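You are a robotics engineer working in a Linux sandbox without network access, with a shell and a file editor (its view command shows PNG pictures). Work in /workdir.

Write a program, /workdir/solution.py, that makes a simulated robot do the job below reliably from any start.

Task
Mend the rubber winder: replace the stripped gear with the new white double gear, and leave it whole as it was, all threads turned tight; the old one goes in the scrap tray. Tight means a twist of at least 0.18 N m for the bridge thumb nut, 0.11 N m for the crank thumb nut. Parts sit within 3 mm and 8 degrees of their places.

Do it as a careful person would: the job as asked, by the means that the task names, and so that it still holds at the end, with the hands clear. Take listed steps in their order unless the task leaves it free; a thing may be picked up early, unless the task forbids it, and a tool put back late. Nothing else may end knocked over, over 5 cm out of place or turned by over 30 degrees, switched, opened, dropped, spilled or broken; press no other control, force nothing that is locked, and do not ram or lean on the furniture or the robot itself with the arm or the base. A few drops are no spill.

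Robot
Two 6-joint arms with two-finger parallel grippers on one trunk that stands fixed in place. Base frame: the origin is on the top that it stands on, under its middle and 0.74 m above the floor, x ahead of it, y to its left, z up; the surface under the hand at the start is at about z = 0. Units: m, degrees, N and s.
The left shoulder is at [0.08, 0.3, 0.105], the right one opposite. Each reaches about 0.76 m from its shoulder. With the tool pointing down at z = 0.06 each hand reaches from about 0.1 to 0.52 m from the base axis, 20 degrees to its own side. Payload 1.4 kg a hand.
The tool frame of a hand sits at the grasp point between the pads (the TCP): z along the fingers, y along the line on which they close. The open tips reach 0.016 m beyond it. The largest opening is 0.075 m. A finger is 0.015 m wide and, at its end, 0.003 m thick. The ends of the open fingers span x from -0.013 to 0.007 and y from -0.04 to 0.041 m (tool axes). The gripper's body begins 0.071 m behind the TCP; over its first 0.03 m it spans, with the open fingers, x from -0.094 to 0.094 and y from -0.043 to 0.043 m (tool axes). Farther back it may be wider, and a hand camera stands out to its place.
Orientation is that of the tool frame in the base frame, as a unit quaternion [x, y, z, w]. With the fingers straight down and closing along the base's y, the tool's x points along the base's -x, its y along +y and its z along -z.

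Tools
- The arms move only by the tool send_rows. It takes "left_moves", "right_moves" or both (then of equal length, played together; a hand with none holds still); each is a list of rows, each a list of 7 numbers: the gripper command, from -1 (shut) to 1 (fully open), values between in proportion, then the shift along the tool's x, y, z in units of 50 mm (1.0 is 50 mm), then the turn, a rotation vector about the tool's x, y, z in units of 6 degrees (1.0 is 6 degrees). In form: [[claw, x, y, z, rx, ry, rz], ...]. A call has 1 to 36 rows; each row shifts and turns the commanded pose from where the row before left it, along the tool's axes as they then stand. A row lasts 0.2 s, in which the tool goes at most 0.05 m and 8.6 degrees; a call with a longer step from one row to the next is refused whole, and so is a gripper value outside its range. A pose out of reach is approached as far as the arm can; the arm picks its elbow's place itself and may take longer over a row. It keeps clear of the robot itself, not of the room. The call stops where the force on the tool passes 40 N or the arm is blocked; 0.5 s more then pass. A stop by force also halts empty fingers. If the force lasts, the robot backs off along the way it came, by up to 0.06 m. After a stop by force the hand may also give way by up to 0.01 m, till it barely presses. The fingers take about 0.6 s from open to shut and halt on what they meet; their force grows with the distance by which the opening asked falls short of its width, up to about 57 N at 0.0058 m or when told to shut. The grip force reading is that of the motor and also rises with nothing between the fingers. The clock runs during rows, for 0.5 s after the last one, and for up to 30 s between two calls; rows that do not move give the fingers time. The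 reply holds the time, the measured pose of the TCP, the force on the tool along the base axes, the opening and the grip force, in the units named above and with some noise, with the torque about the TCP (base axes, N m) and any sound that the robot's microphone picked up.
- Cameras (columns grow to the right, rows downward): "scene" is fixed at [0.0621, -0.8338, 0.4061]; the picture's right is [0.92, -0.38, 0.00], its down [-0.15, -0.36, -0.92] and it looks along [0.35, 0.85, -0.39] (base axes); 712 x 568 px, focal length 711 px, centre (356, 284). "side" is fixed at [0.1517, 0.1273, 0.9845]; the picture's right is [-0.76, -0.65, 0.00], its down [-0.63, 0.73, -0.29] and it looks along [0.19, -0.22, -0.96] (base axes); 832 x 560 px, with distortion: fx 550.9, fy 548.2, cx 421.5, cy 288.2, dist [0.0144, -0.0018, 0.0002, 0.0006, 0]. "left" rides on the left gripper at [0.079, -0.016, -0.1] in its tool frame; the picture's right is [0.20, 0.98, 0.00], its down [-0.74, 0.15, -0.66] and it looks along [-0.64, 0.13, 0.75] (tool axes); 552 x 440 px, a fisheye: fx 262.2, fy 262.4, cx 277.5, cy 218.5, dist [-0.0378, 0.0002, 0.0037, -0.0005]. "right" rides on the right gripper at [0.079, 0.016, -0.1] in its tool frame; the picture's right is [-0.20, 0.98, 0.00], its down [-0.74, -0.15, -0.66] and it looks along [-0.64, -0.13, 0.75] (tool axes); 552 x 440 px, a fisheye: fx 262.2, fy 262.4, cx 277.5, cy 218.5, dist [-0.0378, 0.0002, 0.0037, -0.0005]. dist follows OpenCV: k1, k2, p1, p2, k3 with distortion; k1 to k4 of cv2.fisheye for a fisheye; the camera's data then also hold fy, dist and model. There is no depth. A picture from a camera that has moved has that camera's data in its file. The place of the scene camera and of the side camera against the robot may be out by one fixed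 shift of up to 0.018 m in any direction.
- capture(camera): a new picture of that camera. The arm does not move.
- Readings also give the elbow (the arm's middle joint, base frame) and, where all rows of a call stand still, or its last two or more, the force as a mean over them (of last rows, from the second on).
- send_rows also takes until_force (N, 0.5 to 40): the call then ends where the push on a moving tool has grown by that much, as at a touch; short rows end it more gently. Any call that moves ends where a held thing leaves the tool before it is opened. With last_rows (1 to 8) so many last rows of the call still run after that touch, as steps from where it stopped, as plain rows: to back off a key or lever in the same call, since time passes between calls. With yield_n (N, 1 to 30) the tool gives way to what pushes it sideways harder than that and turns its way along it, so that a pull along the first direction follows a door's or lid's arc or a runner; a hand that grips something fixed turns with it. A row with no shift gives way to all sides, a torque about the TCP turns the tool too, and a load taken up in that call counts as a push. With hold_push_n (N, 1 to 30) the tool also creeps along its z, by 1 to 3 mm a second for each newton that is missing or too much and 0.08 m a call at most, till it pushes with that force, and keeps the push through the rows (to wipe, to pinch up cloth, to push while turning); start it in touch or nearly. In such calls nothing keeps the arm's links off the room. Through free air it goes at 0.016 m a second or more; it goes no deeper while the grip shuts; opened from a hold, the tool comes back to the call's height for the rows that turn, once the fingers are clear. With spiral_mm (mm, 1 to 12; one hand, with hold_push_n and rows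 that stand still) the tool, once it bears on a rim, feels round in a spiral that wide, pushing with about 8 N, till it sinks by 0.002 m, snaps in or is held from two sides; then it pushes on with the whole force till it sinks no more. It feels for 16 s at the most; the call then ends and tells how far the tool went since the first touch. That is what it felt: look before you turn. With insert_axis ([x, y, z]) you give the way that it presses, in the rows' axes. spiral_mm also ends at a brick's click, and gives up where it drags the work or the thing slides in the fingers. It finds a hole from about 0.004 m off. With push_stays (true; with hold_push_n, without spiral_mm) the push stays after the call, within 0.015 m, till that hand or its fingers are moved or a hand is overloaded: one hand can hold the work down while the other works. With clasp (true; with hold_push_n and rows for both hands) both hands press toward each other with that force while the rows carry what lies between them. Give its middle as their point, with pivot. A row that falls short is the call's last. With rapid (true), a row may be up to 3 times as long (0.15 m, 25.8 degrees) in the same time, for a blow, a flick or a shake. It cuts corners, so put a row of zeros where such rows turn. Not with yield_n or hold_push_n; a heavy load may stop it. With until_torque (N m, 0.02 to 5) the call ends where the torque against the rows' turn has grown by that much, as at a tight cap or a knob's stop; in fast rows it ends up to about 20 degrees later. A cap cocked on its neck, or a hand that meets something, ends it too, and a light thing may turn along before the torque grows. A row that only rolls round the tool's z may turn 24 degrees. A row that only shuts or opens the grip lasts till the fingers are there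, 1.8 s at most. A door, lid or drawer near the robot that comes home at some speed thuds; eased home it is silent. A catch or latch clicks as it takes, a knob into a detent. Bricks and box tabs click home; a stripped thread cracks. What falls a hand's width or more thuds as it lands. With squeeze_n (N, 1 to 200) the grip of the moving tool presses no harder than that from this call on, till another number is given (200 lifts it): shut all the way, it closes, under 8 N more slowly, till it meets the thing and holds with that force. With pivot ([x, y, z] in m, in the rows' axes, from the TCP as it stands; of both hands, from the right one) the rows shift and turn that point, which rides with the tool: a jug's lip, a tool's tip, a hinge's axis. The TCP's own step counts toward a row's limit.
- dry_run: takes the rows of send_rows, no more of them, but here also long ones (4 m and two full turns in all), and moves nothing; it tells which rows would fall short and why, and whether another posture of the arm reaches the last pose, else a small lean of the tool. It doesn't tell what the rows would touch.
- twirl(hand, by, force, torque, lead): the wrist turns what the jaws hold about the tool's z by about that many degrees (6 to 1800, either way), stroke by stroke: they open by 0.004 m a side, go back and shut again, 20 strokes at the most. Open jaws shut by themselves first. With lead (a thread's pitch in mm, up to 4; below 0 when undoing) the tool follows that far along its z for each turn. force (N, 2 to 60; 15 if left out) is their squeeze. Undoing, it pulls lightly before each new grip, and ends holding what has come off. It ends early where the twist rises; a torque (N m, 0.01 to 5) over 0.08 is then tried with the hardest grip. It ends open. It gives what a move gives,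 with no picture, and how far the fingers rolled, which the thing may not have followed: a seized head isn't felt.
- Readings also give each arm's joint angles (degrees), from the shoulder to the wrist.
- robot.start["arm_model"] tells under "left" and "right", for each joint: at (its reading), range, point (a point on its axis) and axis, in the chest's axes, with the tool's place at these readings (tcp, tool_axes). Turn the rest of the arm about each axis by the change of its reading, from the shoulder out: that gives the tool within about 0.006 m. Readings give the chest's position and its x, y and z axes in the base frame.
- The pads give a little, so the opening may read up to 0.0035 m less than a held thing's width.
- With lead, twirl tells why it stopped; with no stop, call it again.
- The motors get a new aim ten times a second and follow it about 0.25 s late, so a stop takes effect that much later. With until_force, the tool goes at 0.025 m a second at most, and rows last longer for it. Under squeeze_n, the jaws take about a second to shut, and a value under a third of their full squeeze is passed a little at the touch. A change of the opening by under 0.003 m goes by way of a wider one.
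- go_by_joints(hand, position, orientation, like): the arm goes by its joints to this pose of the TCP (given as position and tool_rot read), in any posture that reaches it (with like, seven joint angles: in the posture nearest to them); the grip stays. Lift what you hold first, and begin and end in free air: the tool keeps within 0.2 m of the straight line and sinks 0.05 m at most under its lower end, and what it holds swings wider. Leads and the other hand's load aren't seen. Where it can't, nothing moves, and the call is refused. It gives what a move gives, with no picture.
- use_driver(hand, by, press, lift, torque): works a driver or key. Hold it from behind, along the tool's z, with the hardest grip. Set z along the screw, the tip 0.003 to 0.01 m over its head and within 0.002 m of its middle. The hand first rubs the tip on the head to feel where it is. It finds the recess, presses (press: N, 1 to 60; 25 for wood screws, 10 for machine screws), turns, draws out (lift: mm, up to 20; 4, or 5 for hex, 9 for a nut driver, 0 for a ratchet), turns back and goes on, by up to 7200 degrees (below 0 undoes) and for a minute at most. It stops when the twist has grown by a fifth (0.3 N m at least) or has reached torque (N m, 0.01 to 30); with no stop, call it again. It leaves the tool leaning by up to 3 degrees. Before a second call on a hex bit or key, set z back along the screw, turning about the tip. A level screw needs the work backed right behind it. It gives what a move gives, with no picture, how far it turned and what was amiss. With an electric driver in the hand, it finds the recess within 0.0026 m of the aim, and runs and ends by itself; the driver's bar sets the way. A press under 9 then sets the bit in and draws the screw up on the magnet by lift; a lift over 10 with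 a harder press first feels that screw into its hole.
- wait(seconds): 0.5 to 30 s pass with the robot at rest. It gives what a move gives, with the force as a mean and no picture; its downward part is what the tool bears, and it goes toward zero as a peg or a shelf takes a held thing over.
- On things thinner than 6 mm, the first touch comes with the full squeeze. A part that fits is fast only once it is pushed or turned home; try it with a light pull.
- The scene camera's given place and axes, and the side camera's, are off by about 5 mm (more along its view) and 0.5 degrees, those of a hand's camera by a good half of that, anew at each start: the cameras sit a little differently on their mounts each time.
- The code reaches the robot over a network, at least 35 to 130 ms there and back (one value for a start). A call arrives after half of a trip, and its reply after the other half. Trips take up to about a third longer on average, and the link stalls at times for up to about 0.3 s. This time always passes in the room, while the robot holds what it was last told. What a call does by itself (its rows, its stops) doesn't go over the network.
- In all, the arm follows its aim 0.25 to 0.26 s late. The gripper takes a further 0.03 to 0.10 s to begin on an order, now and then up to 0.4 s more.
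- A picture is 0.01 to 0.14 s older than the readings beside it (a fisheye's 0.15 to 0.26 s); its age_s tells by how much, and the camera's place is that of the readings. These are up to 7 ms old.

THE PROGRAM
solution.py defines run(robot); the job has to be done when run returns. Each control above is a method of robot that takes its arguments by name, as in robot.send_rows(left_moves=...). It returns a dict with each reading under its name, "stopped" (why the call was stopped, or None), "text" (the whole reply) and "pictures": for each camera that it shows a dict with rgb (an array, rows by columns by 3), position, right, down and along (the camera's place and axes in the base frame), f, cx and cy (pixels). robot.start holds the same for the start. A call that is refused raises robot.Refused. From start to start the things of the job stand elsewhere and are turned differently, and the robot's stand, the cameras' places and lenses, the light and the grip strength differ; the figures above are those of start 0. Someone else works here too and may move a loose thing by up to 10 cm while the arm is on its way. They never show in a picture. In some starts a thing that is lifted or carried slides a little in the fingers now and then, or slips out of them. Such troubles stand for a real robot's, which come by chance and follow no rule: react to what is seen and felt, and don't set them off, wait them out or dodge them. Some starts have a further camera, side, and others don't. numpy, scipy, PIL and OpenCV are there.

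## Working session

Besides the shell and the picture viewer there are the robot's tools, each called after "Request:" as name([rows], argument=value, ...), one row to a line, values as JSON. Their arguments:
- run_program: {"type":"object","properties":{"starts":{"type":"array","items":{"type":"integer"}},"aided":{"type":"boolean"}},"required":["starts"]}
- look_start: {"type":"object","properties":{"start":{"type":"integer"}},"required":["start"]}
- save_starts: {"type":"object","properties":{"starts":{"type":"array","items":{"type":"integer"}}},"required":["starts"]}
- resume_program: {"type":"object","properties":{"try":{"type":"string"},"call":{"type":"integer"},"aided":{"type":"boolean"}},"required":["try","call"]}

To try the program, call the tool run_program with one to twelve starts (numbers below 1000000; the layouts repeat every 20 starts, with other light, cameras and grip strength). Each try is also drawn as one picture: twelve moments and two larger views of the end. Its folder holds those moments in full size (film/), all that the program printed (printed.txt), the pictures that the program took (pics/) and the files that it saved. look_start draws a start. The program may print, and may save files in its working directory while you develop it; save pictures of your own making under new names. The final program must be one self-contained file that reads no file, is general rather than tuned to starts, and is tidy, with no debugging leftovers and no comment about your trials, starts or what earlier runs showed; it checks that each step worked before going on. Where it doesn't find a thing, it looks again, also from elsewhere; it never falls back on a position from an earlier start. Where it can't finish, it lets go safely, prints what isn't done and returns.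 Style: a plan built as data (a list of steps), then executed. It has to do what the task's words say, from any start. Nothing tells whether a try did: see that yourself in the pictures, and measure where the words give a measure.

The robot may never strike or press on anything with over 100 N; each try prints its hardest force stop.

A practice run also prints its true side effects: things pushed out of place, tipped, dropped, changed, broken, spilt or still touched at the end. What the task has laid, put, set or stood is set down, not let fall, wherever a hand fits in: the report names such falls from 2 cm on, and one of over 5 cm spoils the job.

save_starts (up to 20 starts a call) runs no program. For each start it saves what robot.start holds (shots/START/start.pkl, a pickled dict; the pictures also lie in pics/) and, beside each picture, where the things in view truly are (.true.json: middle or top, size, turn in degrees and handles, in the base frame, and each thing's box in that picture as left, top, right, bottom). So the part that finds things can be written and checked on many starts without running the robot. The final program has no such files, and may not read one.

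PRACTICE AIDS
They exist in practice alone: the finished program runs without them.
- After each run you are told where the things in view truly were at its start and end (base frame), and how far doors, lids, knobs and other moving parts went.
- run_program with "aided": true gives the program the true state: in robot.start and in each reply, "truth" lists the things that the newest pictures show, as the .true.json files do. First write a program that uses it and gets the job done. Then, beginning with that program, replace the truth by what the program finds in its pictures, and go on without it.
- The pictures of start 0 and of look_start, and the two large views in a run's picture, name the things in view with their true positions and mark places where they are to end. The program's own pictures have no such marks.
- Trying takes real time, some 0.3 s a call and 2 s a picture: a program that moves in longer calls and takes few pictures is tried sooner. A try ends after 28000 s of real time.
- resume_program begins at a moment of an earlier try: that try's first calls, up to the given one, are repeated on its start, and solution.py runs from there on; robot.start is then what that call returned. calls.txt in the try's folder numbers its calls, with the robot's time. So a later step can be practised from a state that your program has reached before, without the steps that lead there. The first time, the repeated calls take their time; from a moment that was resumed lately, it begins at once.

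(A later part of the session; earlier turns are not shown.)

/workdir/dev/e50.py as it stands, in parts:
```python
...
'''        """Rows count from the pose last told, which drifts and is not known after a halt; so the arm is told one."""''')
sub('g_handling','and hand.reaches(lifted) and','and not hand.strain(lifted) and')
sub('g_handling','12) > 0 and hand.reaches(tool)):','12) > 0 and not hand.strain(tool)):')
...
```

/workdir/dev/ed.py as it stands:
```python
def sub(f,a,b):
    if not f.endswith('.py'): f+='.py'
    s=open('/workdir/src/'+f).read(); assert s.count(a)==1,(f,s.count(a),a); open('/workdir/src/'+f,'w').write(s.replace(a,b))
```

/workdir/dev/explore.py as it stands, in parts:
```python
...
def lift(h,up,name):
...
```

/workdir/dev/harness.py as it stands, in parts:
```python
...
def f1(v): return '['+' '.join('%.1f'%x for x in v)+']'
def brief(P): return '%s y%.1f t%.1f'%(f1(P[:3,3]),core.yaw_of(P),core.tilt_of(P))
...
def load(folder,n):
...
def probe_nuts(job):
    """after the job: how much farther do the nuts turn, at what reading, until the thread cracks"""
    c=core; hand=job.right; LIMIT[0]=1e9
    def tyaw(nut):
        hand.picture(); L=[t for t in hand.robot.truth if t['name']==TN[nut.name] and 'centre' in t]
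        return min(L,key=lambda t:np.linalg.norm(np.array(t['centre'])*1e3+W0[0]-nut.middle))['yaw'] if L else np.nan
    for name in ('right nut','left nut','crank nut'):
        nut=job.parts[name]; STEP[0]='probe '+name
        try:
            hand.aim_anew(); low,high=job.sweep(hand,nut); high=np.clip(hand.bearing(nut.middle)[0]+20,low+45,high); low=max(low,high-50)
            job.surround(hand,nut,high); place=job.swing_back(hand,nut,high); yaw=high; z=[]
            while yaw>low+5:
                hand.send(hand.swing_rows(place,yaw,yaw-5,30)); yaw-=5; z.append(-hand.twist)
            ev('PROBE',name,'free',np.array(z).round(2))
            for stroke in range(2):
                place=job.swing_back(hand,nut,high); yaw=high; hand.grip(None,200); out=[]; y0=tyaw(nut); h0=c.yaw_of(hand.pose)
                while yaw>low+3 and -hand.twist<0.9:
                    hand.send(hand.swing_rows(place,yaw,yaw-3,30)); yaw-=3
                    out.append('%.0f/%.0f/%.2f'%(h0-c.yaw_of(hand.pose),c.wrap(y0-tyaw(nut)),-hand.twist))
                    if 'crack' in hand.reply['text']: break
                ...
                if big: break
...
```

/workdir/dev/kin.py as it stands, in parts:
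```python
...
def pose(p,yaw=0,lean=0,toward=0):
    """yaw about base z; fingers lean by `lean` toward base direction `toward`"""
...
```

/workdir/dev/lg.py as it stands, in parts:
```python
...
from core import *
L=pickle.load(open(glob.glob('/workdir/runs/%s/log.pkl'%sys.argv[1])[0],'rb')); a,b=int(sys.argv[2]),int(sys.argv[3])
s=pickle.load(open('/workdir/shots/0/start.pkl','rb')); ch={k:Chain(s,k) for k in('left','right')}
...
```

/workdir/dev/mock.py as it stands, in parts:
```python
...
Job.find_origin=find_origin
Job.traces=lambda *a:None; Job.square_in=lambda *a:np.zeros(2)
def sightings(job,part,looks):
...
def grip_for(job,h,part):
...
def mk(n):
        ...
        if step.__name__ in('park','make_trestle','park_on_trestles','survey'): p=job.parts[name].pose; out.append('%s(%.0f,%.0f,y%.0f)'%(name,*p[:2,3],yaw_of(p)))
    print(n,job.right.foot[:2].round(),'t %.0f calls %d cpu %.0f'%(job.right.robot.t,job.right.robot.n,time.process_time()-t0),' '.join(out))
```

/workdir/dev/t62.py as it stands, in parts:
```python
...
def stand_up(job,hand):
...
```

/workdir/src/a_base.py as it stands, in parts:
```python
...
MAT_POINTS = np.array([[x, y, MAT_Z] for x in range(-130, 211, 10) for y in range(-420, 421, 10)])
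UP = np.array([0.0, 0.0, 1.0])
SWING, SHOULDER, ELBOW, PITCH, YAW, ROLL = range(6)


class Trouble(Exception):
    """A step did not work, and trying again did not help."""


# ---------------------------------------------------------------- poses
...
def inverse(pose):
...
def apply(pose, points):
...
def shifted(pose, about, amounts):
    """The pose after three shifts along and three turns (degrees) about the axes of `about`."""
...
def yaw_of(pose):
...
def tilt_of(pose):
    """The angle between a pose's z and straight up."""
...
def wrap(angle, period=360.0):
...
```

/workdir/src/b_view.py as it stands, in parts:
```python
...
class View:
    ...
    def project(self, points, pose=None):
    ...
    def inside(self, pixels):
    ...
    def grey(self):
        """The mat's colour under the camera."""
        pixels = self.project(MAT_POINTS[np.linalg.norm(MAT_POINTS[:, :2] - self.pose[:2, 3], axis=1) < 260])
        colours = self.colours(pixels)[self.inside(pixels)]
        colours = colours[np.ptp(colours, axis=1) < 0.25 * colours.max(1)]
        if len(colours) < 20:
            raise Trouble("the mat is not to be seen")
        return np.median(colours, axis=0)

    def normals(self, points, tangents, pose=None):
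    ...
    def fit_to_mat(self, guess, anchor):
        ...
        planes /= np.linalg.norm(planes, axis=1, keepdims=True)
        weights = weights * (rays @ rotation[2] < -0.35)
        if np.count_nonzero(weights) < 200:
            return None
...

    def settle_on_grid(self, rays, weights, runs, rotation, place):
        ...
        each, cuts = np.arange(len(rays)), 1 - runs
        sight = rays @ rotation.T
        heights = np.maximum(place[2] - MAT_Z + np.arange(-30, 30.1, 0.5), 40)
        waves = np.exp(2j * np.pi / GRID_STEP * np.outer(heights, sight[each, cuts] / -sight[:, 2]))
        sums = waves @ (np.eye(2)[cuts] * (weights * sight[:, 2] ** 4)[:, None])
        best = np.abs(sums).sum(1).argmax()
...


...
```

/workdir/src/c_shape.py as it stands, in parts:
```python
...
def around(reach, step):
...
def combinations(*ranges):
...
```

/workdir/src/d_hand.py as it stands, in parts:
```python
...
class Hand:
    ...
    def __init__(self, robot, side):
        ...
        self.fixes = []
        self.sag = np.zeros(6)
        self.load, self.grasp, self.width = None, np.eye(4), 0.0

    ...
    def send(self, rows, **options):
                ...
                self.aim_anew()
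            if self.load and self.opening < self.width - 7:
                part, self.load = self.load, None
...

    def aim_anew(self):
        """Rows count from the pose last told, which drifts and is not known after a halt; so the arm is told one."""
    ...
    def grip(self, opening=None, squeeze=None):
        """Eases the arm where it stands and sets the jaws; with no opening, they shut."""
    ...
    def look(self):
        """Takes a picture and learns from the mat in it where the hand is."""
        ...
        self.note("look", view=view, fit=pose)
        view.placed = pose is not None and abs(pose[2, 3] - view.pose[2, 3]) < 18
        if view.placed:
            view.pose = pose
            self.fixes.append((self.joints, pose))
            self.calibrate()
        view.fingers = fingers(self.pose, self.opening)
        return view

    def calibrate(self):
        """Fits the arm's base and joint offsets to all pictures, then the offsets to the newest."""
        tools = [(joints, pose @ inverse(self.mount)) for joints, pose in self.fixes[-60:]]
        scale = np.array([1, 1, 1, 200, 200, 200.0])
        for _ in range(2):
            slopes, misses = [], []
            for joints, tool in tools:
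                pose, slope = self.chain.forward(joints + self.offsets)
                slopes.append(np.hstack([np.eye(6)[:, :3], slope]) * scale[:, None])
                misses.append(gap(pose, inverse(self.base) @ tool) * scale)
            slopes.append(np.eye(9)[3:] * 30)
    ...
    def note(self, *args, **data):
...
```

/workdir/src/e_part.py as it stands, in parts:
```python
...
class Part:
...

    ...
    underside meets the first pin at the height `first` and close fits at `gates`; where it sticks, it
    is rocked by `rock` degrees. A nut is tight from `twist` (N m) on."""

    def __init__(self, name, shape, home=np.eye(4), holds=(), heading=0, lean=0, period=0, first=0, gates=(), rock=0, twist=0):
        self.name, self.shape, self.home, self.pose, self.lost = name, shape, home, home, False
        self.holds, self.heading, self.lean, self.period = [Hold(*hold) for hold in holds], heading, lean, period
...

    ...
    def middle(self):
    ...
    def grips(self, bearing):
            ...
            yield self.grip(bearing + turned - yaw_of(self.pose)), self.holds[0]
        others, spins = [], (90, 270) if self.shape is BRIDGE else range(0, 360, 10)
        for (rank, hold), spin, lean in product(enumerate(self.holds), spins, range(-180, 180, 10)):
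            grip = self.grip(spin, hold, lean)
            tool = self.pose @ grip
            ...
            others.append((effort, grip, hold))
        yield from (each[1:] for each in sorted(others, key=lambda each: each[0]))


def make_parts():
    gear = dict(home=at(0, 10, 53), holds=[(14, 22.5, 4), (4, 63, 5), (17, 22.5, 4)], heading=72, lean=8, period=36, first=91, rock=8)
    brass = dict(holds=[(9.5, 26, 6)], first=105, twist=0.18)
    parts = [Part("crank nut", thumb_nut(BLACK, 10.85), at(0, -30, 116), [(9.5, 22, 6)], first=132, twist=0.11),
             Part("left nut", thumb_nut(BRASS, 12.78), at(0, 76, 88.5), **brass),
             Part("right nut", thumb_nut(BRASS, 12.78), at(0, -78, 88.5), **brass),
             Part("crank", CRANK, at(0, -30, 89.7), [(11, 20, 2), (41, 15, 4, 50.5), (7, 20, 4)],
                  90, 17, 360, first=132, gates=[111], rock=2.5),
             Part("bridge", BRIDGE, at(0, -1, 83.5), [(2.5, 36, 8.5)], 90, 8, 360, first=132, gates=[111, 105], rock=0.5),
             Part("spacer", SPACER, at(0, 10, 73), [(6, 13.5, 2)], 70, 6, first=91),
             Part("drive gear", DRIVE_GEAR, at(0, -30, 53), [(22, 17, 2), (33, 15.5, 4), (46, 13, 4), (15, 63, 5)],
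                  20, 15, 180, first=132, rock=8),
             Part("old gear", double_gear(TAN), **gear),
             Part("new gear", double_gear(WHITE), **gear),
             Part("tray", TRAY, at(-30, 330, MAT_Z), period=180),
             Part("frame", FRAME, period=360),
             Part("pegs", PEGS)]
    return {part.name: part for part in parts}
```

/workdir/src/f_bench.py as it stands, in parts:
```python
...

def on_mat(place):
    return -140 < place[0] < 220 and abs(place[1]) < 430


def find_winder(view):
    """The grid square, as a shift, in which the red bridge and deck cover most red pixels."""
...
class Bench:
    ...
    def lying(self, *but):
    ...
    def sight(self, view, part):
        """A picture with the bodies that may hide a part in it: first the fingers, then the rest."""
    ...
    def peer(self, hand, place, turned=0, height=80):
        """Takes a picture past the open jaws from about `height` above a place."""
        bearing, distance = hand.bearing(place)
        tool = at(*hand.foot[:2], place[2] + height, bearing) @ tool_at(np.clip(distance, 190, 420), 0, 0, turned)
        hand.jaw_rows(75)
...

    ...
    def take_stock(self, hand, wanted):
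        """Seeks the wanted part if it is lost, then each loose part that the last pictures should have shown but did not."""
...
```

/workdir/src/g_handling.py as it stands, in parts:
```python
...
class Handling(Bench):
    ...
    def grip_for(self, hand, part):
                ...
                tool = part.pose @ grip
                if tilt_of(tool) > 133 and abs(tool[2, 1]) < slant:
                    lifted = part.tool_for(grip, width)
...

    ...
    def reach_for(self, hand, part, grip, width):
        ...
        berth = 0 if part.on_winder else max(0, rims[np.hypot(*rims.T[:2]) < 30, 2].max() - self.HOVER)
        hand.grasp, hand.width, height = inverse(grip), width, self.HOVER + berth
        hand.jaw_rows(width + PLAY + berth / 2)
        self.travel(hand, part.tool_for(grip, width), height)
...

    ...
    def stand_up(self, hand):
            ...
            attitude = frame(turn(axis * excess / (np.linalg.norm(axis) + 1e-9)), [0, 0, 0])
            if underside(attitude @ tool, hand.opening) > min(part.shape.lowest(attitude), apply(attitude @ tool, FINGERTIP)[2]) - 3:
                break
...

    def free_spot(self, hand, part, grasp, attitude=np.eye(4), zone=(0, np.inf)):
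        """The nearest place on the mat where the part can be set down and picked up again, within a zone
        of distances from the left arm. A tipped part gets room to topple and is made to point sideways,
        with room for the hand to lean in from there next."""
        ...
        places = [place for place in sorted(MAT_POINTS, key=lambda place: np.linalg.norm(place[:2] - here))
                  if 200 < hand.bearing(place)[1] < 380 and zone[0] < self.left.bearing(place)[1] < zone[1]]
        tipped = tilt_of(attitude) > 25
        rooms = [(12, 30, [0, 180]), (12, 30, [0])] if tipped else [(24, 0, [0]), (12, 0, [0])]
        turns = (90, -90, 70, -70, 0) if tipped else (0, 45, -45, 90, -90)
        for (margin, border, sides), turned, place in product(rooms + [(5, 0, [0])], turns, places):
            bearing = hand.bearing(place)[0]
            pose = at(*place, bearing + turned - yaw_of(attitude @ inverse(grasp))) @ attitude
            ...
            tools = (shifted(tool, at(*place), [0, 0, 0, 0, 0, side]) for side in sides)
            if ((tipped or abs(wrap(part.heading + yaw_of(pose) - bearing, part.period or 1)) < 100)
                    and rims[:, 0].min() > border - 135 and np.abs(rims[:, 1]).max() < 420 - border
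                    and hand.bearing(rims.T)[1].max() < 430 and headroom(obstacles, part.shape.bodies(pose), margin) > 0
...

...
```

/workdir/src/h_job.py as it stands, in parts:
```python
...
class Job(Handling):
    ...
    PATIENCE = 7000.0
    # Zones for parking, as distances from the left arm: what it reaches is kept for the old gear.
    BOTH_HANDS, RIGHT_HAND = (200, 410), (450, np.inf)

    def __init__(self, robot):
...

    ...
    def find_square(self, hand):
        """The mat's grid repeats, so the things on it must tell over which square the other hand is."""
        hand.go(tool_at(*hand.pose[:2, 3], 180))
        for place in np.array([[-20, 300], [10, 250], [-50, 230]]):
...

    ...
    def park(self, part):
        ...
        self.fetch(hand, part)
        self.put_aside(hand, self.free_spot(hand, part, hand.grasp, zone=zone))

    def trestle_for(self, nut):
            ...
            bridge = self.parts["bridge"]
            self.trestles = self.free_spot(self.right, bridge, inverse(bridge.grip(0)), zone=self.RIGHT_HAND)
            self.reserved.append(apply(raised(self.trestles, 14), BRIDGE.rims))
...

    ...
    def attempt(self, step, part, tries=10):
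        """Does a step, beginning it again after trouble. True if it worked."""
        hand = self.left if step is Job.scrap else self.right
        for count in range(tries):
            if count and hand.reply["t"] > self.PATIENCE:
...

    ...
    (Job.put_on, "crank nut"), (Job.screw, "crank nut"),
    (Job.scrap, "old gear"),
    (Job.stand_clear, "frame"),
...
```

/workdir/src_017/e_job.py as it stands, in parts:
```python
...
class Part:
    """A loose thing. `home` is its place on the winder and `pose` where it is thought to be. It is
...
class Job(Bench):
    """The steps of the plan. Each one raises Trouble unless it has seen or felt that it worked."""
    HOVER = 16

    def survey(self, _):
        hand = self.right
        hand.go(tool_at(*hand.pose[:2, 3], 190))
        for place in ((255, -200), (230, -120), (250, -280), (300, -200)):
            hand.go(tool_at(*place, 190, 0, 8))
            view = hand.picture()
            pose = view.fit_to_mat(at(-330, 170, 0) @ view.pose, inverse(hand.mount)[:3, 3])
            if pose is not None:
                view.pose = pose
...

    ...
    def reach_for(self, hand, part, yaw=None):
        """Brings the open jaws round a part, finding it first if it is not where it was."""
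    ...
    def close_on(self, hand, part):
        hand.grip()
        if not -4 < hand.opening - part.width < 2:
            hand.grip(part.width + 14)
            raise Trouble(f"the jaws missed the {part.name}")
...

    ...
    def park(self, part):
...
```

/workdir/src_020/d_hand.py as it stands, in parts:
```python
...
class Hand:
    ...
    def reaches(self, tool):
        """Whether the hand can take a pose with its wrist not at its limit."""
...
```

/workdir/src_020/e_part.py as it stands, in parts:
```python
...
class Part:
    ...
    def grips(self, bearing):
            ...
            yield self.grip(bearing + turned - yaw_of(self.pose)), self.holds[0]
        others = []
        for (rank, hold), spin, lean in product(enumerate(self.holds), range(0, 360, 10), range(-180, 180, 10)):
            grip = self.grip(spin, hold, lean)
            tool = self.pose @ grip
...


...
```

```bash
cd /workdir/dev; cat > e60.py <<'EOF'
from ed import sub
# grey never fails
sub('b_view','''        """The mat's colour under the camera."""
        pixels = self.project(MAT_POINTS[np.linalg.norm(MAT_POINTS[:, :2] - self.pose[:2, 3], axis=1) < 260])
        colours = self.colours(pixels)[self.inside(pixels)]
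        colours = colours[np.ptp(colours, axis=1) < 0.25 * colours.max(1)]
        if len(colours) < 20:
            raise Trouble("the mat is not to be seen")
        return np.median(colours, axis=0)
''','''        """The mat's colour under the camera; where it does not show, the picture's middle tone."""
        pixels, near = self.project(MAT_POINTS), np.linalg.norm(MAT_POINTS[:, :2] - self.pose[:2, 3], axis=1) < 260
        colours = self.colours(pixels)
        colours = colours[near & self.inside(pixels) & (np.ptp(colours, axis=1) < 0.25 * colours.max(1))]
        return np.median(colours, axis=0) if len(colours) >= 20 else np.full(3, np.median(self.rgb) + 1)
''')
# only lines on the mat count for the grid
sub('b_view','''        weights = weights * (rays @ rotation[2] < -0.35)
''','''        sight = rays @ rotation.T
        hits = place + sight * (MAT_Z - place[2]) / np.minimum(sight[:, 2:], -0.35)
        weights = weights * (sight[:, 2] < -0.35) * on_mat(hits.T * 0.9)
''')
sub('f_bench','''def on_mat(place):
    return -140 < place[0] < 220 and abs(place[1]) < 430


''','')
sub('a_base','''    """A step did not work, and trying again did not help."""

''','''    """Something did not go as it should."""


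def on_mat(place):
    return (abs(place[0] - 40) < 180) & (abs(place[1]) < 430)

''')
sub('d_hand','''        view.placed = pose is not None and abs(pose[2, 3] - view.pose[2, 3]) < 18
''','''        likely = [np.inf, np.inf, 18] + [np.radians(6 if self.fixes else 15)] * 3
        view.placed = pose is not None and (np.abs(gap(view.pose, pose)) < likely).all()
''')
sub('d_hand','''        self.sag = np.zeros(6)
''','''        self.sag, self.sense = np.zeros(6), np.zeros(6)
''')
sub('f_bench','''        """Takes a picture past the open jaws from about `height` above a place."""
        bearing, distance = hand.bearing(place)
''','''        """Takes a picture past the open jaws from about `height` above a place, or above the mat beside it."""
        bearing, distance = hand.bearing(np.clip(place[:2], [-110, -380], [210, 400]))
''')
# the bridge
sub('e_part','''    is rocked by `rock` degrees. A nut is tight from `twist` (N m) on."""

''','''    is rocked by `rock` degrees. A nut is tight from `twist` (N m) on."""
    SPINS = range(0, 360, 10)

''')
sub('e_part','''        others, spins = [], (90, 270) if self.shape is BRIDGE else range(0, 360, 10)
        for (rank, hold), spin, lean in product(enumerate(self.holds), spins, range(-180, 180, 10)):
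''','''        others = []
        for (rank, hold), spin, lean in product(enumerate(self.holds), self.SPINS, range(-180, 180, 10)):
''')
sub('e_part','''        yield from (each[1:] for each in sorted(others, key=lambda each: each[0]))
''','''        yield from (each[1:] for each in sorted(others, key=lambda each: each[0]))

    def squeezed(self, width, opening):
        """The part's width in jaws that met it at `width` and have shut to `opening`."""
        return width


class Bar(Part):
    """A flat bar. Where it has rolled about its length, it is taken with the jaws level, and these may set it on edge."""
    SPINS = (90, 270)

    @property
    def roll(self):
        angle = np.degrees(np.arctan2(-self.pose[2, 0], self.pose[2, 2]))
        return angle if abs(angle) > 10 else 0.0

    def rolled(self, angle):
        return shifted(np.eye(4), at(*self.shape.middle), [0, 0, 0, 0, angle, 0])

    def breadth(self, roll):
        return np.abs(self.rolled(roll)[0, :3]) @ [self.width, 0, 2 * self.shape.middle[2]]

    def grips(self, bearing):
        level = self.rolled(-self.roll)
        flat = Bar(self.name, self.shape, self.pose @ level, self.holds, self.heading, self.lean, self.period)
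        return ((level @ grip, hold._replace(width=self.breadth(self.roll))) for grip, hold in Part.grips(flat, bearing))

    def squeezed(self, width, opening):
        if self.roll and opening > SHUT:
            roll = min(np.linspace(self.roll, 90 * np.sign(self.roll), 40), key=lambda each: abs(self.breadth(each) - opening - 1.5))
            self.pose, width = self.pose @ self.rolled(roll - self.roll), self.breadth(roll)
        return width
''')
sub('a_base','''UP = np.array([0.0, 0.0, 1.0])
''','''UP = np.array([0.0, 0.0, 1.0])
SHUT = 1.2
''')
sub('d_hand','self.opening < self.width - 7:','self.opening < max(self.width - 7, SHUT):')
sub('e_part','''             Part("bridge", BRIDGE, at(0, -1, 83.5), [(2.5, 36, 8.5)], 90, 8, 360, first=132, gates=[111, 105], rock=0.5),
''','''             Bar("bridge", BRIDGE, at(0, -1, 83.5), [(2.5, 36, 8.5, y) for y in (0, 25, -25, 50, -50, 72, -72)],
                 90, 8, 360, first=132, gates=[111, 105], rock=0.5),
''')
sub('g_handling','''        hand.grip()
        if not -4.5 <''','''        hand.grip()
        hand.width = part.squeezed(hand.width, hand.opening)
        if hand.opening < SHUT or not -4.5 <''')
# a gear that lies upside down
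sub('g_handling','if tilt_of(tool) > 133 and','if tilt_of(tool) > (128 if width > 50 else 133) and')
sub('g_handling','FINGERTIP)[2]) - 3:','FINGERTIP)[2]) - 6:')
sub('g_handling','''        hand.grasp, hand.width, height = inverse(grip), width, self.HOVER + berth
''','''        height = self.HOVER + berth + 0.3 * max(0, 160 - tilt_of(part.pose @ grip))
        hand.grasp, hand.width = inverse(grip), width
''')
# room for the old gear
sub('g_handling','''attitude=np.eye(4), zone=(0, np.inf)):
        """The nearest place on the mat where the part can be set down and picked up again, within a zone
        of distances from the left arm. A tipped''','''attitude=np.eye(4), zones=(ANYWHERE,)):
        """The nearest place on the mat where the part can be set down and picked up again, in the first
        of the zones that has one. A tipped''')
sub('g_handling','''    HOVER = 16
''','''    HOVER = 16
    # Zones of the mat, as distances from the left arm. What both hands reach is kept for the old gear.
    BOTH_HANDS, RIGHT_HAND, ANYWHERE = (170, 442), (437, np.inf), (0, np.inf)
''')
sub('g_handling','''
                  if 200 < hand.bearing(place)[1] < 380 and zone[0] < self.left.bearing(place)[1] < zone[1]]''','''
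                  if 200 < hand.bearing(place)[1] < 380]''')
sub('g_handling','''        for (margin, border, sides), turned, place in product(rooms + [(5, 0, [0])], turns, places):
            bearing''','''        for (near, far), (margin, border, sides), turned, place in product(zones, rooms + [(5, 0, [0])], turns, places):
            if not near < self.left.bearing(place)[1] < far:
                continue
            bearing''')
sub('g_handling','''            if ((tipped or abs(wrap(part.heading + yaw_of(pose) - bearing, part.period or 1)) < 100)
''','''            reaches = self.left.bearing(rims.T)[1]
            if ((tipped or abs(wrap(part.heading + yaw_of(pose) - bearing, part.period or 1)) < 100)
                    and near < reaches.min() and reaches.max() < far
''')
sub('h_job','''    # Zones for parking, as distances from the left arm: what it reaches is kept for the old gear.
    BOTH_HANDS, RIGHT_HAND = (200, 410), (450, np.inf)
''','')
sub('h_job','hand.grasp, zone=zone))\n','''hand.grasp, zones=(zone, self.ANYWHERE)))

    def bring_over(self, part):
        """Sees to it that a part lies where the left hand reaches it."""
        self.peer(self.right, part.middle) if self.right.load is None else None
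''')
sub('h_job','zone=self.RIGHT_HAND)','zones=(self.RIGHT_HAND, self.ANYWHERE))')
sub('h_job','''        self.peer(self.right, part.middle) if self.right.load is None else None
''','''        hand = self.right
        if hand.load is None:
            self.peer(hand, part.middle)
            self.take_stock(hand, part)
        if hand.load or tilt_of(part.pose) > 10 or self.left.bearing(part.middle)[1] > self.BOTH_HANDS[1]:
            self.park(part)
''')
sub('h_job','''    (Job.scrap, "old gear"),''','''    (Job.bring_over, "old gear"), (Job.scrap, "old gear"),''')
# the grid's square is checked after trouble
sub('h_job','''        """The mat's grid repeats, so the things on it must tell over which square the other hand is."""
        hand.go''','''        """Finds where on the mat the other hand is."""
        hand.go''')
sub('h_job','''            if view.placed:
                shift = at(*self.square_in(view), 0)
                hand.fixes = [(hand.joints, inverse(shift) @ view.pose)]
                return hand.calibrate()
        raise Trouble("the mat is not to be seen")

    def square_in(self, view):
        things = [Part("mat", MAT), self.parts["tray"], self.parts["frame"], self.parts["bridge"]]
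        return max(combinations(*[around(GRID_STEP, GRID_STEP)] * 2), key=lambda shift: sum(
            part.shape.fit([(view, view.fingers)], at(*shift, 0) @ part.pose, np.eye(4), [1, 1, 0, 0, 0, 0])[1][0] for part in things))
''','''            if view.placed:
                return self.check_square(hand, view)
        raise Trouble("the mat is not to be seen")

    def check_square(self, hand, view):
        """The mat's grid repeats, so the things on it must tell over which square a hand is."""
        def merit(shift):
            return sum(part.shape.fit([(view, view.fingers)], at(*shift, 0) @ part.pose, np.eye(4), [1, 1, 0, 0, 0, 0])[1][0]
                       for part in things)

        things = [Part("mat", MAT)] + [part for part in self.lying() if not part.holds or part.on_winder]
        shift = max(combinations(*[[0, GRID_STEP, -GRID_STEP]] * 2), key=merit)
        hand.note("say", text=f"SQUARE {shift}")
        if view.placed and shift.any():
            hand.fixes, self.views = [(hand.joints, at(*-shift, 0) @ view.pose)], []
            hand.calibrate()
''')
sub('h_job','''                    hand.aim_anew()
                    self.take_stock(hand, part)
''','''                    hand.aim_anew()
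                    if count:
                        self.check_square(hand, self.peer(hand, landmark.middle, 0, 120))
                    self.take_stock(hand, part)
''')
sub('h_job','''        hand = self.left if step is Job.scrap else self.right
''','''        hand, landmark = (self.left, self.parts["tray"]) if step is Job.scrap else (self.right, self.parts["frame"])
''')
EOF
python e60.py && sed -i 's/Job.square_in=lambda \*a:np.zeros(2)/Job.check_square=lambda *a:None/' mock.py && ls ../shots | wc -l; ls ../runs/*/pics 2>/dev/null | grep -c png; cat t30.py | head -30
```

```text
20
0
from data import *
# t30.py run n part : locate on the three looks up to call n
def mkjob(e):
    job=Job.__new__(Job); job.parts=make_parts(); job.views=[]; job.reserved=[]
    for k,p in job.parts.items(): p.pose=e['poses'][k]; p.lost=k in e['lost']
    class H: load=None; foot=np.array([-295,-130,0.])
    H.note=staticmethod(lambda kind,**d: print('   ',kind,d.get('part'),brief(d['at']),'s%.2f c%s'%(d['score'],d['colour'])) if kind=='match' else None)
    job.right=job.left=H; return job
if __name__=='__main__':
    run=sys.argv[1]; K=looks(run+'/')
    for a in sys.argv[2:]:
        n,name=a.split(':'); n=int(n); name=name.replace('_',' ')
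        E=[e for e in K if e['n']<=n][-3:]; job=mkjob(E[-1]); part=job.parts[name]; guess=part.middle
        t0=time.process_time(); sights=[job.sight(view_of(e),part) for e in E if e['fit'] is not None]
        P=job.locate(sights,part,guess); print(a,guess,P is not None and brief(P),true_of(E[-1]['truth'],name,guess),'cpu %.1f'%(time.process_time()-t0))
```

```bash
cd /workdir/dev; (OMP_NUM_THREADS=1 python mock.py 0 11 1 2 3 4 5 6 7 8 > o1.txt 2>&1 &) ; (OMP_NUM_THREADS=1 python mock.py 9 10 12 13 14 15 16 17 18 19 > o2.txt 2>&1 &) ; sleep 100; cat o1.txt o2.txt | cut -c1-330; ls ../shots/0 ../shots/0/pics
```

```text
../shots/0:
pics
start.pkl

../shots/0/pics:
000_left.json
000_left.png
000_left.true.json
000_right.json
000_right.png
000_right.true.json
000_scene.json
000_scene.png
000_scene.true.json
000_side.json
000_side.png
000_side.true.json
```

```bash
cd /workdir/dev; cat > t64.py <<'EOF'
from harness import *
from core import *
import json
class R:
    n=0;t=0
    def __init__(s,n): s.start=pickle.load(open('/workdir/shots/%d/start.pkl'%n,'rb'))
    def capture(s,camera): s.pic=s.start['pictures'][camera]; return s.start
for n in map(int,sys.argv[1:]):
    r=R(n); T=[]
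    for f in glob.glob('/workdir/shots/%d/pics/*.true.json'%n):
        t=json.load(open(f)); T+=t if isinstance(t,list) else t['things']
    c=[t for t in T if t['name']=='winder frame'][0]['centre']; out=[]
    for side in ('right','left'):
        job=Job(r); h=getattr(job,side); d=np.random.default_rng(n).integers(-1,2,2)*20
        h.base=at(-c[0]*1e3+d[0],-c[1]*1e3+d[1],0); P=at(-c[0]*1e3,-c[1]*1e3,0)@h.reported
        v=h.look(); t0=time.process_time(); job.check_square(h,v)
        out.append('%s %s %s d%s err %s grey %s cpu %.1f'%(side,v.placed,LOG[-1]['text'],d,f1(gap(P,h.pose)[:3]),v.grey.round(),time.process_time()-t0))
    print(n,' | '.join(out),flush=True)
EOF
timeout 250 python t64.py 0 1 2 3 9 15 7 12; cat o1.txt o2.txt | cut -c1-330
```

```text
0 right True SQUARE [20.  0.] d[20  0] err [-3.0 1.4 0.2] grey [127. 122. 119.] cpu 0.9 | left True SQUARE [20.  0.] d[20  0] err [-1.1 -3.5 6.7] grey [158. 151. 148.] cpu 0.6
1 right True SQUARE [0. 0.] d[0 0] err [4.8 -2.5 -1.9] grey [135. 134. 134.] cpu 0.8 | left True SQUARE [0. 0.] d[0 0] err [-3.0 -3.5 0.1] grey [148. 148. 151.] cpu 0.7
2 right True SQUARE [ 20. -20.] d[ 20 -20] err [3.1 2.8 -3.3] grey [153. 146. 141.] cpu 0.7 | left True SQUARE [ 20. -20.] d[ 20 -20] err [-0.6 -3.0 -1.1] grey [161. 152. 153.] cpu 0.7
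3 right True SQUARE [ 20. -20.] d[ 20 -20] err [3.9 -0.0 3.7] grey [135. 125. 121.] cpu 0.9 | left True SQUARE [ 20. -20.] d[ 20 -20] err [2.1 3.8 -0.7] grey [138. 133. 131.] cpu 0.7
9 right True SQUARE [ 0. 20.] d[ 0 20] err [2.1 -1.0 0.1] grey [148. 140. 138.] cpu 1.1 | left True SQUARE [ 0. 20.] d[ 0 20] err [-1.1 0.2 -1.0] grey [142. 136. 140.] cpu 0.7
15 right True SQUARE [20. 20.] d[20 20] err [-3.4 1.0 0.7] grey [113. 105. 104.] cpu 0.7 | left True SQUARE [20. 20.] d[20 20] err [-0.4 2.5 2.9] grey [138. 139. 141.] cpu 0.6
7 right True SQUARE [20.  0.] d[20  0] err [0.9 3.2 2.1] grey [138. 130. 122.] cpu 0.9 | left True SQUARE [20.  0.] d[20  0] err [-1.0 -5.3 -0.3] grey [151. 148. 144.] cpu 0.6
12 right True SQUARE [  0. -20.] d[  0 -20] err [0.6 3.5 -1.5] grey [123. 115. 110.] cpu 1.0 | left True SQUARE [  0. -20.] d[  0 -20] err [2.4 1.7 -2.2] grey [149. 138. 130.] cpu 0.7
```

```bash
cd /workdir/dev; for i in $(seq 55); do pgrep -f mock.py >/dev/null || break; sleep 10; done; cat o1.txt o2.txt | cut -c1-300
```

```text
   grip bridge rel yaw 45 lean 8 usual True
   grip crank rel yaw 39 lean 17 usual True
   grip old gear rel yaw 41 lean 8 usual True
0 [-295. -130.] t 1214 calls 535 cpu 17 new gear(-82,-235,y-99) crank nut(79,-130,y-19) left nut(75,-251,y-53) right nut(-18,-288,y3) bridge(28,-269,y-68) spacer(-121,19,y-29) drive gear(-82,-140,y-23) old gear(-101,119,y-20)
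   grip bridge rel yaw -45 lean 8 usual True
   grip crank rel yaw 44 lean 17 usual True
11 [-295.  -80.] t 1237 calls 532 cpu 18 new gear(-31,-259,y-27) crank nut(69,-140,y-19) left nut(49,-255,y-55) right nut(9,-164,y22) bridge(28,-209,y-157) spacer(-122,29,y-38) drive gear(-82,-139,y-36) old gear(-101,159,y-21)
   grip crank rel yaw 32 lean 17 usual True
   grip old gear rel yaw -30 lean 8 usual True
1 [-295. -230.] t 1226 calls 546 cpu 16 new gear(-27,-254,y36) crank nut(39,-170,y-24) left nut(5,-348,y-67) right nut(-88,-311,y1) bridge(-43,-329,y-111) spacer(-121,-71,y-28) drive gear(-92,-131,y6) old gear(-101,79,y-14)
   NEAR park_on_peg crank 62 [10.8 -30.3 150.4] y90.2 t158.3 body 0 [ -2.89 -30.57 132.  ] 0.6
   grip right nut rel yaw -30 lean 0 usual True
   grip crank rel yaw 34 lean 17 usual True
2 [-245. -130.] t 1225 calls 535 cpu 18 new gear(-2,-211,y34) crank nut(109,-70,y-13) left nut(139,-141,y-42) right nut(39,-138,y-1) bridge(88,-140,y-92) spacer(-121,28,y-18) drive gear(89,-220,y-35) old gear(-101,119,y-12)
   grip new gear rel yaw -46 lean 8 usual True
   grip crank rel yaw 39 lean 17 usual True
   grip old gear rel yaw 41 lean 8 usual True
3 [-295. -130.] t 1233 calls 537 cpu 17 new gear(-127,-108,y-111) crank nut(79,-130,y-19) left nut(15,-259,y-57) right nut(-78,-220,y10) bridge(-33,-239,y-113) spacer(-121,19,y-29) drive gear(29,-180,y-29) old gear(-101,119,y-20)
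   NEAR park_on_peg crank 62 [10.8 -30.3 150.4] y90.2 t158.4 body 0 [ -2.89 -30.57 132.  ] 0.6
   grip new gear rel yaw -30 lean 0 usual True
   grip right nut rel yaw -30 lean 0 usual True
   grip crank rel yaw 34 lean 17 usual True
4 [-245. -130.] t 1233 calls 537 cpu 17 new gear(-108,-87,y-133) crank nut(109,-70,y-13) left nut(139,-141,y-42) right nut(39,-138,y-1) bridge(88,-140,y-92) spacer(-121,28,y-18) drive gear(19,-220,y-39) old gear(-101,119,y-12)
   grip bridge rel yaw 45 lean 8 usual True
   grip crank rel yaw 39 lean 17 usual True
   grip old gear rel yaw 41 lean 8 usual True
5 [-295. -130.] t 1214 calls 535 cpu 17 new gear(-106,-229,y-35) crank nut(79,-130,y-19) left nut(72,-195,y-45) right nut(-15,-244,y10) bridge(28,-219,y-61) spacer(-121,19,y-29) drive gear(-82,-140,y-23) old gear(-101,119,y-20)
   grip crank rel yaw 39 lean 17 usual True
   grip old gear rel yaw 41 lean 8 usual True
6 [-295. -130.] t 1228 calls 536 cpu 18 new gear(-123,-99,y-152) crank nut(79,-130,y-19) left nut(15,-259,y-58) right nut(-78,-220,y10) bridge(-33,-239,y-113) spacer(-121,19,y-29) drive gear(29,-180,y-29) old gear(-101,119,y-20)
   grip crank rel yaw 39 lean 17 usual True
   grip old gear rel yaw 41 lean 8 usual True
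7 [-295. -130.] t 1226 calls 536 cpu 17 new gear(-68,-161,y106) crank nut(79,-130,y-19) left nut(3,-282,y-62) right nut(-86,-236,y5) bridge(-42,-259,y-117) spacer(-121,19,y-29) drive gear(29,-180,y-29) old gear(-101,119,y-20)
   grip crank rel yaw 39 lean 17 usual True
   grip old gear rel yaw 41 lean 8 usual True
8 [-295. -130.] t 1230 calls 537 cpu 17 new gear(-125,-195,y-35) crank nut(79,-130,y-19) left nut(55,-279,y-58) right nut(-37,-240,y9) bridge(8,-259,y-113) spacer(-121,19,y-29) drive gear(29,-180,y-29) old gear(-101,119,y-20)
   grip crank rel yaw 44 lean 17 usual True
9 [-295.  -80.] t 1232 calls 532 cpu 18 new gear(-29,-157,y159) crank nut(69,-140,y-19) left nut(1,-266,y-60) right nut(-84,-213,y5) bridge(-42,-239,y-122) spacer(-122,29,y-38) drive gear(49,-210,y-41) old gear(-101,159,y-21)
   NEAR park_on_peg crank 62 [10.8 -30.3 150.4] y90.2 t158.3 body 0 [ -2.89 -30.57 132.  ] 0.6
   grip crank rel yaw 34 lean 17 usual True
10 [-245. -130.] t 1237 calls 540 cpu 17 new gear(13,-192,y-171) crank nut(109,-70,y-13) left nut(2,-274,y-70) right nut(-85,-224,y0) bridge(-43,-248,y-120) spacer(-121,28,y-18) drive gear(89,-140,y-22) old gear(-101,119,y-12)
   grip new gear rel yaw 48 lean 8 usual True
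   grip crank rel yaw 39 lean 17 usual True
   grip old gear rel yaw 41 lean 8 usual True
12 [-295. -130.] t 1225 calls 536 cpu 17 new gear(-118,-194,y100) crank nut(79,-130,y-19) left nut(54,-290,y-60) right nut(-37,-249,y8) bridge(8,-269,y-115) spacer(-121,19,y-29) drive gear(29,-180,y-29) old gear(-101,119,y-20)
   grip new gear rel yaw -42 lean 8 usual True
   grip crank rel yaw 39 lean 17 usual True
   grip old gear rel yaw 41 lean 8 usual True
13 [-295. -130.] t 1234 calls 538 cpu 17 new gear(-129,-154,y166) crank nut(79,-130,y-19) left nut(35,-269,y-58) right nut(-58,-230,y10) bridge(-12,-249,y-113) spacer(-121,19,y-29) drive gear(29,-180,y-29) old gear(-101,119,y-20)
   grip crank rel yaw 39 lean 17 usual True
   grip old gear rel yaw 41 lean 8 usual True
14 [-295. -130.] t 1226 calls 536 cpu 17 new gear(-92,-180,y102) crank nut(79,-130,y-19) left nut(54,-302,y-61) right nut(-36,-257,y6) bridge(8,-279,y-116) spacer(-121,19,y-29) drive gear(29,-180,y-29) old gear(-101,119,y-20)
   grip crank rel yaw 27 lean 17 usual True
15 [-245. -230.] t 1245 calls 549 cpu 16 new gear(2,-249,y-78) crank nut(99,-100,y-19) left nut(25,-338,y-73) right nut(-69,-301,y-1) bridge(-23,-319,y-112) spacer(39,-160,y-56) drive gear(99,-170,y-10) old gear(-100,119,y-4)
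   grip crank rel yaw 39 lean 17 usual True
   grip old gear rel yaw 41 lean 8 usual True
16 [-295. -130.] t 1236 calls 539 cpu 17 new gear(-85,-214,y-171) crank nut(79,-130,y-19) left nut(8,-370,y-73) right nut(-70,-308,y-6) bridge(-32,-339,y-128) spacer(-121,19,y-29) drive gear(29,-180,y-29) old gear(-101,119,y-20)
   NEAR park_on_peg crank 62 [10.8 -30.3 150.4] y90.2 t158.3 body 0 [ -2.89 -30.57 132.  ] 0.6
   grip right nut rel yaw -30 lean 0 usual True
   grip crank rel yaw 34 lean 17 usual True
17 [-245. -130.] t 1228 calls 536 cpu 18 new gear(14,-272,y-175) crank nut(109,-70,y-13) left nut(139,-141,y-42) right nut(39,-138,y-1) bridge(88,-140,y-92) spacer(-121,28,y-18) drive gear(89,-220,y-35) old gear(-101,119,y-12)
   grip crank rel yaw 39 lean 17 usual True
   grip old gear rel yaw 41 lean 8 usual True
18 [-295. -130.] t 1232 calls 536 cpu 17 new gear(-113,-46,y-5) crank nut(79,-130,y-19) left nut(15,-259,y-57) right nut(-78,-220,y10) bridge(-33,-239,y-113) spacer(-1,-170,y-78) drive gear(-82,-140,y-23) old gear(-101,119,y-20)
   grip crank rel yaw 32 lean 17 usual True
   grip old gear rel yaw -30 lean 8 usual True
19 [-295. -230.] t 1225 calls 543 cpu 17 new gear(-75,-178,y-19) crank nut(39,-170,y-24) left nut(89,-253,y-49) right nut(-11,-247,y19) bridge(38,-250,y-93) spacer(-121,-71,y-28) drive gear(-92,-299,y-39) old gear(-101,79,y-14)
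```

```bash
cd /workdir; for d in runs/028_*; do grep -B3 "== park spacer" $d/events.txt | grep "match spacer" | tail -1 | cut -c1-60; done; cd dev; (UPTO=15 OMP_NUM_THREADS=1 timeout 200 python t62.py 0 bridge 25 "(-130,170),(-330,100)" > o1.txt 2>&1 &); UPTO=8 OMP_NUM_THREADS=1 timeout 200 python t62.py 4 bridge 25 "(-130,170),(-330,100)" > o2.txt 2>&1; cat o1.txt o2.txt | cut -c1-260
```

```text
295 match spacer [10.2 -169.6 9.0] y-87.1 t0.0 s0.69 c1.0 T[
315 match spacer [40.1 -159.8 9.0] y-55.8 t0.0 s0.74 c1.0 T[
267 match spacer [0.4 -171.2 9.0] y-78.8 t0.0 s0.62 c1.0 T[1
245 match spacer [88.9 58.7 9.0] y-39.6 t0.0 s0.63 c1.0 T[89
237 match spacer [-1.3 -170.6 9.0] y-77.0 t0.0 s0.69 c1.0 T[
246 match spacer [-118.4 -71.0 9.0] y-28.9 t0.0 s0.65 c1.0 T
239 match spacer [-108.9 -100.3 9.0] y-60.7 t0.0 s0.73 c1.0 
244 match spacer [-119.4 -69.8 9.0] y-28.5 t0.0 s0.66 c1.0 T
251 match spacer [-119.5 29.9 9.0] y-17.1 t0.0 s0.73 c1.0 T[
253 match spacer [0.5 -169.7 9.0] y-76.9 t0.0 s0.64 c1.0 T[1
310 match spacer [-59.5 -160.7 9.0] y-78.7 t0.0 s0.63 c1.0 T
```

```bash
cd /workdir/dev; cat > t65.py <<'EOF'
from mock import *
import io,contextlib
Job.grip_for=gf
for a in sys.argv[1:]:
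    run,n,name=a.split(':'); n=int(n); name=name.replace('_',' ')
    L=pickle.load(open('/workdir/runs/%s/log.pkl'%run,'rb'))
    e=[x for x in L if x['kind']=='look' and x['n']<=n][-1]; m=[x for x in L if x['kind']=='match' and x['n']<=n and x['part']==name][-1]
    job=mk(int(run.split('start')[1])%20); h=job.right
    with contextlib.redirect_stdout(io.StringIO()): job.attempt(PLAN[0][0],job.parts['new gear'],1)
    for k,p in job.parts.items(): p.pose=e['poses'][k]; p.lost=False
    part=job.parts[name]; part.pose=m['at']; job.peer(h,part.middle); t0=time.process_time()
    g=job.grip_for(h,part)
    if g is None: print(a,brief(part.pose),'NO GRIP'); continue
    print(a,brief(part.pose),'tool',brief(part.pose@g[0]),'w %.1f'%g[1],'hold',f1(apply(g[0],FINGERTIP)),end=' ')
    try:
        job.reach_for(h,part,*g); job.close_on(h,part); job.lift(h); job.stand_up(h); print('->',brief(part.pose),[x for x in LOG if x['kind']=='say'][-1]['text'],'cpu %.0f'%(time.process_time()-t0))
    except Trouble as t: print('TROUBLE',t)
EOF
python t65.py 028_start77:{410,426,442,474,508}:bridge 028_start79:543:bridge 028_start82:500:bridge 028_start84:{237,253}:bridge 028_start76:{311,377}:old_gear 2>&1 | cut -c1-250; sed -i 's/if res!=.ok. or len(trail)>5/if res!="ok" or len(trail)>int(os.environ.get("TR",5))/' t62.py;  TR=1 UPTO=15 timeout 200 python t62.py 7 bridge 20 "(-130,170),(-330,100)" | cut -c1-200
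```

```text
028_start77:410:bridge [58.0 -95.6 16.5] y-64.4 t26.7 tool [81.0 -85.8 25.4] y25.6 t179.8 w 34.4 hold [3.8 25.0 -5.1]    NEAR  30 [84.5 -279.4 42.4] y-24.9 t162.1 body 0 [  88.39 -263.22   20.3 ] 0.9
-> [61.5 -270.5 9.0] y-114.6 t0.0 STAND UP lean 18 rel 27 left 9 cpu 0
028_start77:426:bridge [56.2 -91.0 18.0] y-51.9 t32.8 tool [96.4 -61.2 26.8] y38.1 t179.8 w 32.9 hold [4.6 50.0 -4.6] -> [60.9 -270.3 9.0] y-114.6 t0.0 STAND UP lean 18 rel 33 left 15 cpu 1
028_start77:442:bridge [53.9 -86.3 21.2] y-40.4 t46.1 tool [88.4 -48.5 29.5] y49.6 t169.9 w 28.5 hold [6.0 48.5 -3.3] -> [69.9 -250.0 9.0] y-108.8 t0.0 STAND UP lean 34 rel 47 left 13 cpu 1
028_start77:474:bridge [56.6 -77.4 26.8] y156.8 t83.2 tool [79.4 -30.3 33.7] y66.8 t160.2 w 9.2 hold [-7.9 -47.1 1.5] -> [109.2 -260.0 32.8] y172.6 t38.1 STAND UP lean 46 rel 84 left 38 cpu 1
028_start77:508:bridge [57.6 -77.2 25.9] y-20.3 t89.3 tool [85.3 -9.5 32.9] y69.7 t170.2 w 5.4 hold [8.3 70.5 2.4] -> [99.1 -280.0 26.9] y-16.4 t43.8 STAND UP lean 46 rel 89 left 43 cpu 1
028_start79:543:bridge [14.6 -14.3 97.7] y-42.0 t42.0 tool [1.9 -27.6 122.6] y48.0 t170.8 w 36.3 hold [-1.0 -18.5 -2.9] -> [19.5 -339.8 9.0] y-108.5 t0.0 STAND UP lean 46 rel 51 left 5 cpu 1
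028_start82:500:bridge [-35.4 -65.7 74.2] y-37.9 t78.5 tool [-40.6 -68.4 79.4] y52.1 t133.9 w 13.9 hold [-8.1 1.2 0.4]    NEAR  19 [-41.9 -68.4 148.0] y50.3 t119.7 body 5 [-174.48 -144.25  179.  ] -0.2
   NEAR  21 [-41.7 -68.3 137.3] y50.8 t122.1 body 5 [-178.58 -157.75  179.  ] -0.7
-> [119.1 -169.7 19.5] y178.0 t30.3 STAND UP lean 46 rel 76 left 30 cpu 1
028_start84:237:bridge [70.2 3.0 9.0] y-0.5 t0.0 NO GRIP
028_start84:253:bridge [75.6 -39.5 9.0] y-0.9 t0.0 tool [74.5 -113.9 17.9] y-90.9 t160.0 w 36.0 hold [0.0 -69.1 -5.5]    NEAR  31 [76.8 -236.1 20.7] y59.2 t159.6 body 0 [  56.72 -234.44    9.74] -0.8
-> [38.6 -299.9 9.0] y149.2 t0.0 STAND UP lean 46 rel 20 left 0 cpu 1
028_start76:311:old_gear [-87.1 57.2 28.7] y-64.3 t179.8 tool [-91.7 53.9 24.5] y35.7 t150.2 w 22.5 hold [0.3 2.0 17.5] -> [-80.3 89.2 38.4] y11.2 t103.8 STAND UP lean 46 rel 150 left 104 cpu 6
028_start76:377:old_gear [-88.8 -400.2 28.5] y-36.0 t179.8 tool [-93.2 -393.7 31.1] y-56.0 t130.0 w 63.0 hold [-3.6 -1.3 7.2] -> [-80.3 99.0 36.8] y134.6 t83.7 STAND UP lean 46 rel 130 left 84 cpu 7
7 bridge [54.1 -311.5] d393 t111 FAIL there is no room for the bridge stand_up>stand_up>free_spot 0  cpu 5
7 bridge [148.6 -328.1] d486 t0 up0 t0 ok  cpu 3
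7 bridge [114.6 -324.0] d453 t102 up32 t0 ok  cpu 5
7 bridge [42.1 -183.3] d341 t108 FAIL there is no room for the bridge stand_up>stand_up>free_spot [149.5 -327.8 25.8] y-162.7 t172.0 [-25.61  51.41  52.23  82.17  95.51 137.33] from [-24.  20.  90.  7
7 bridge [155.0 -222.0] d459 t94 up48 t0 up0 t0 ok  cpu 5
7 bridge [122.1 -281.7] d444 t83 up37 t0 ok  cpu 5
7 bridge [-111.4 -153.0] d185 t90 up0 t0 ok  cpu 1
7 bridge [-16.6 -221.9] d293 t119 up0 t0 ok  cpu 1
```

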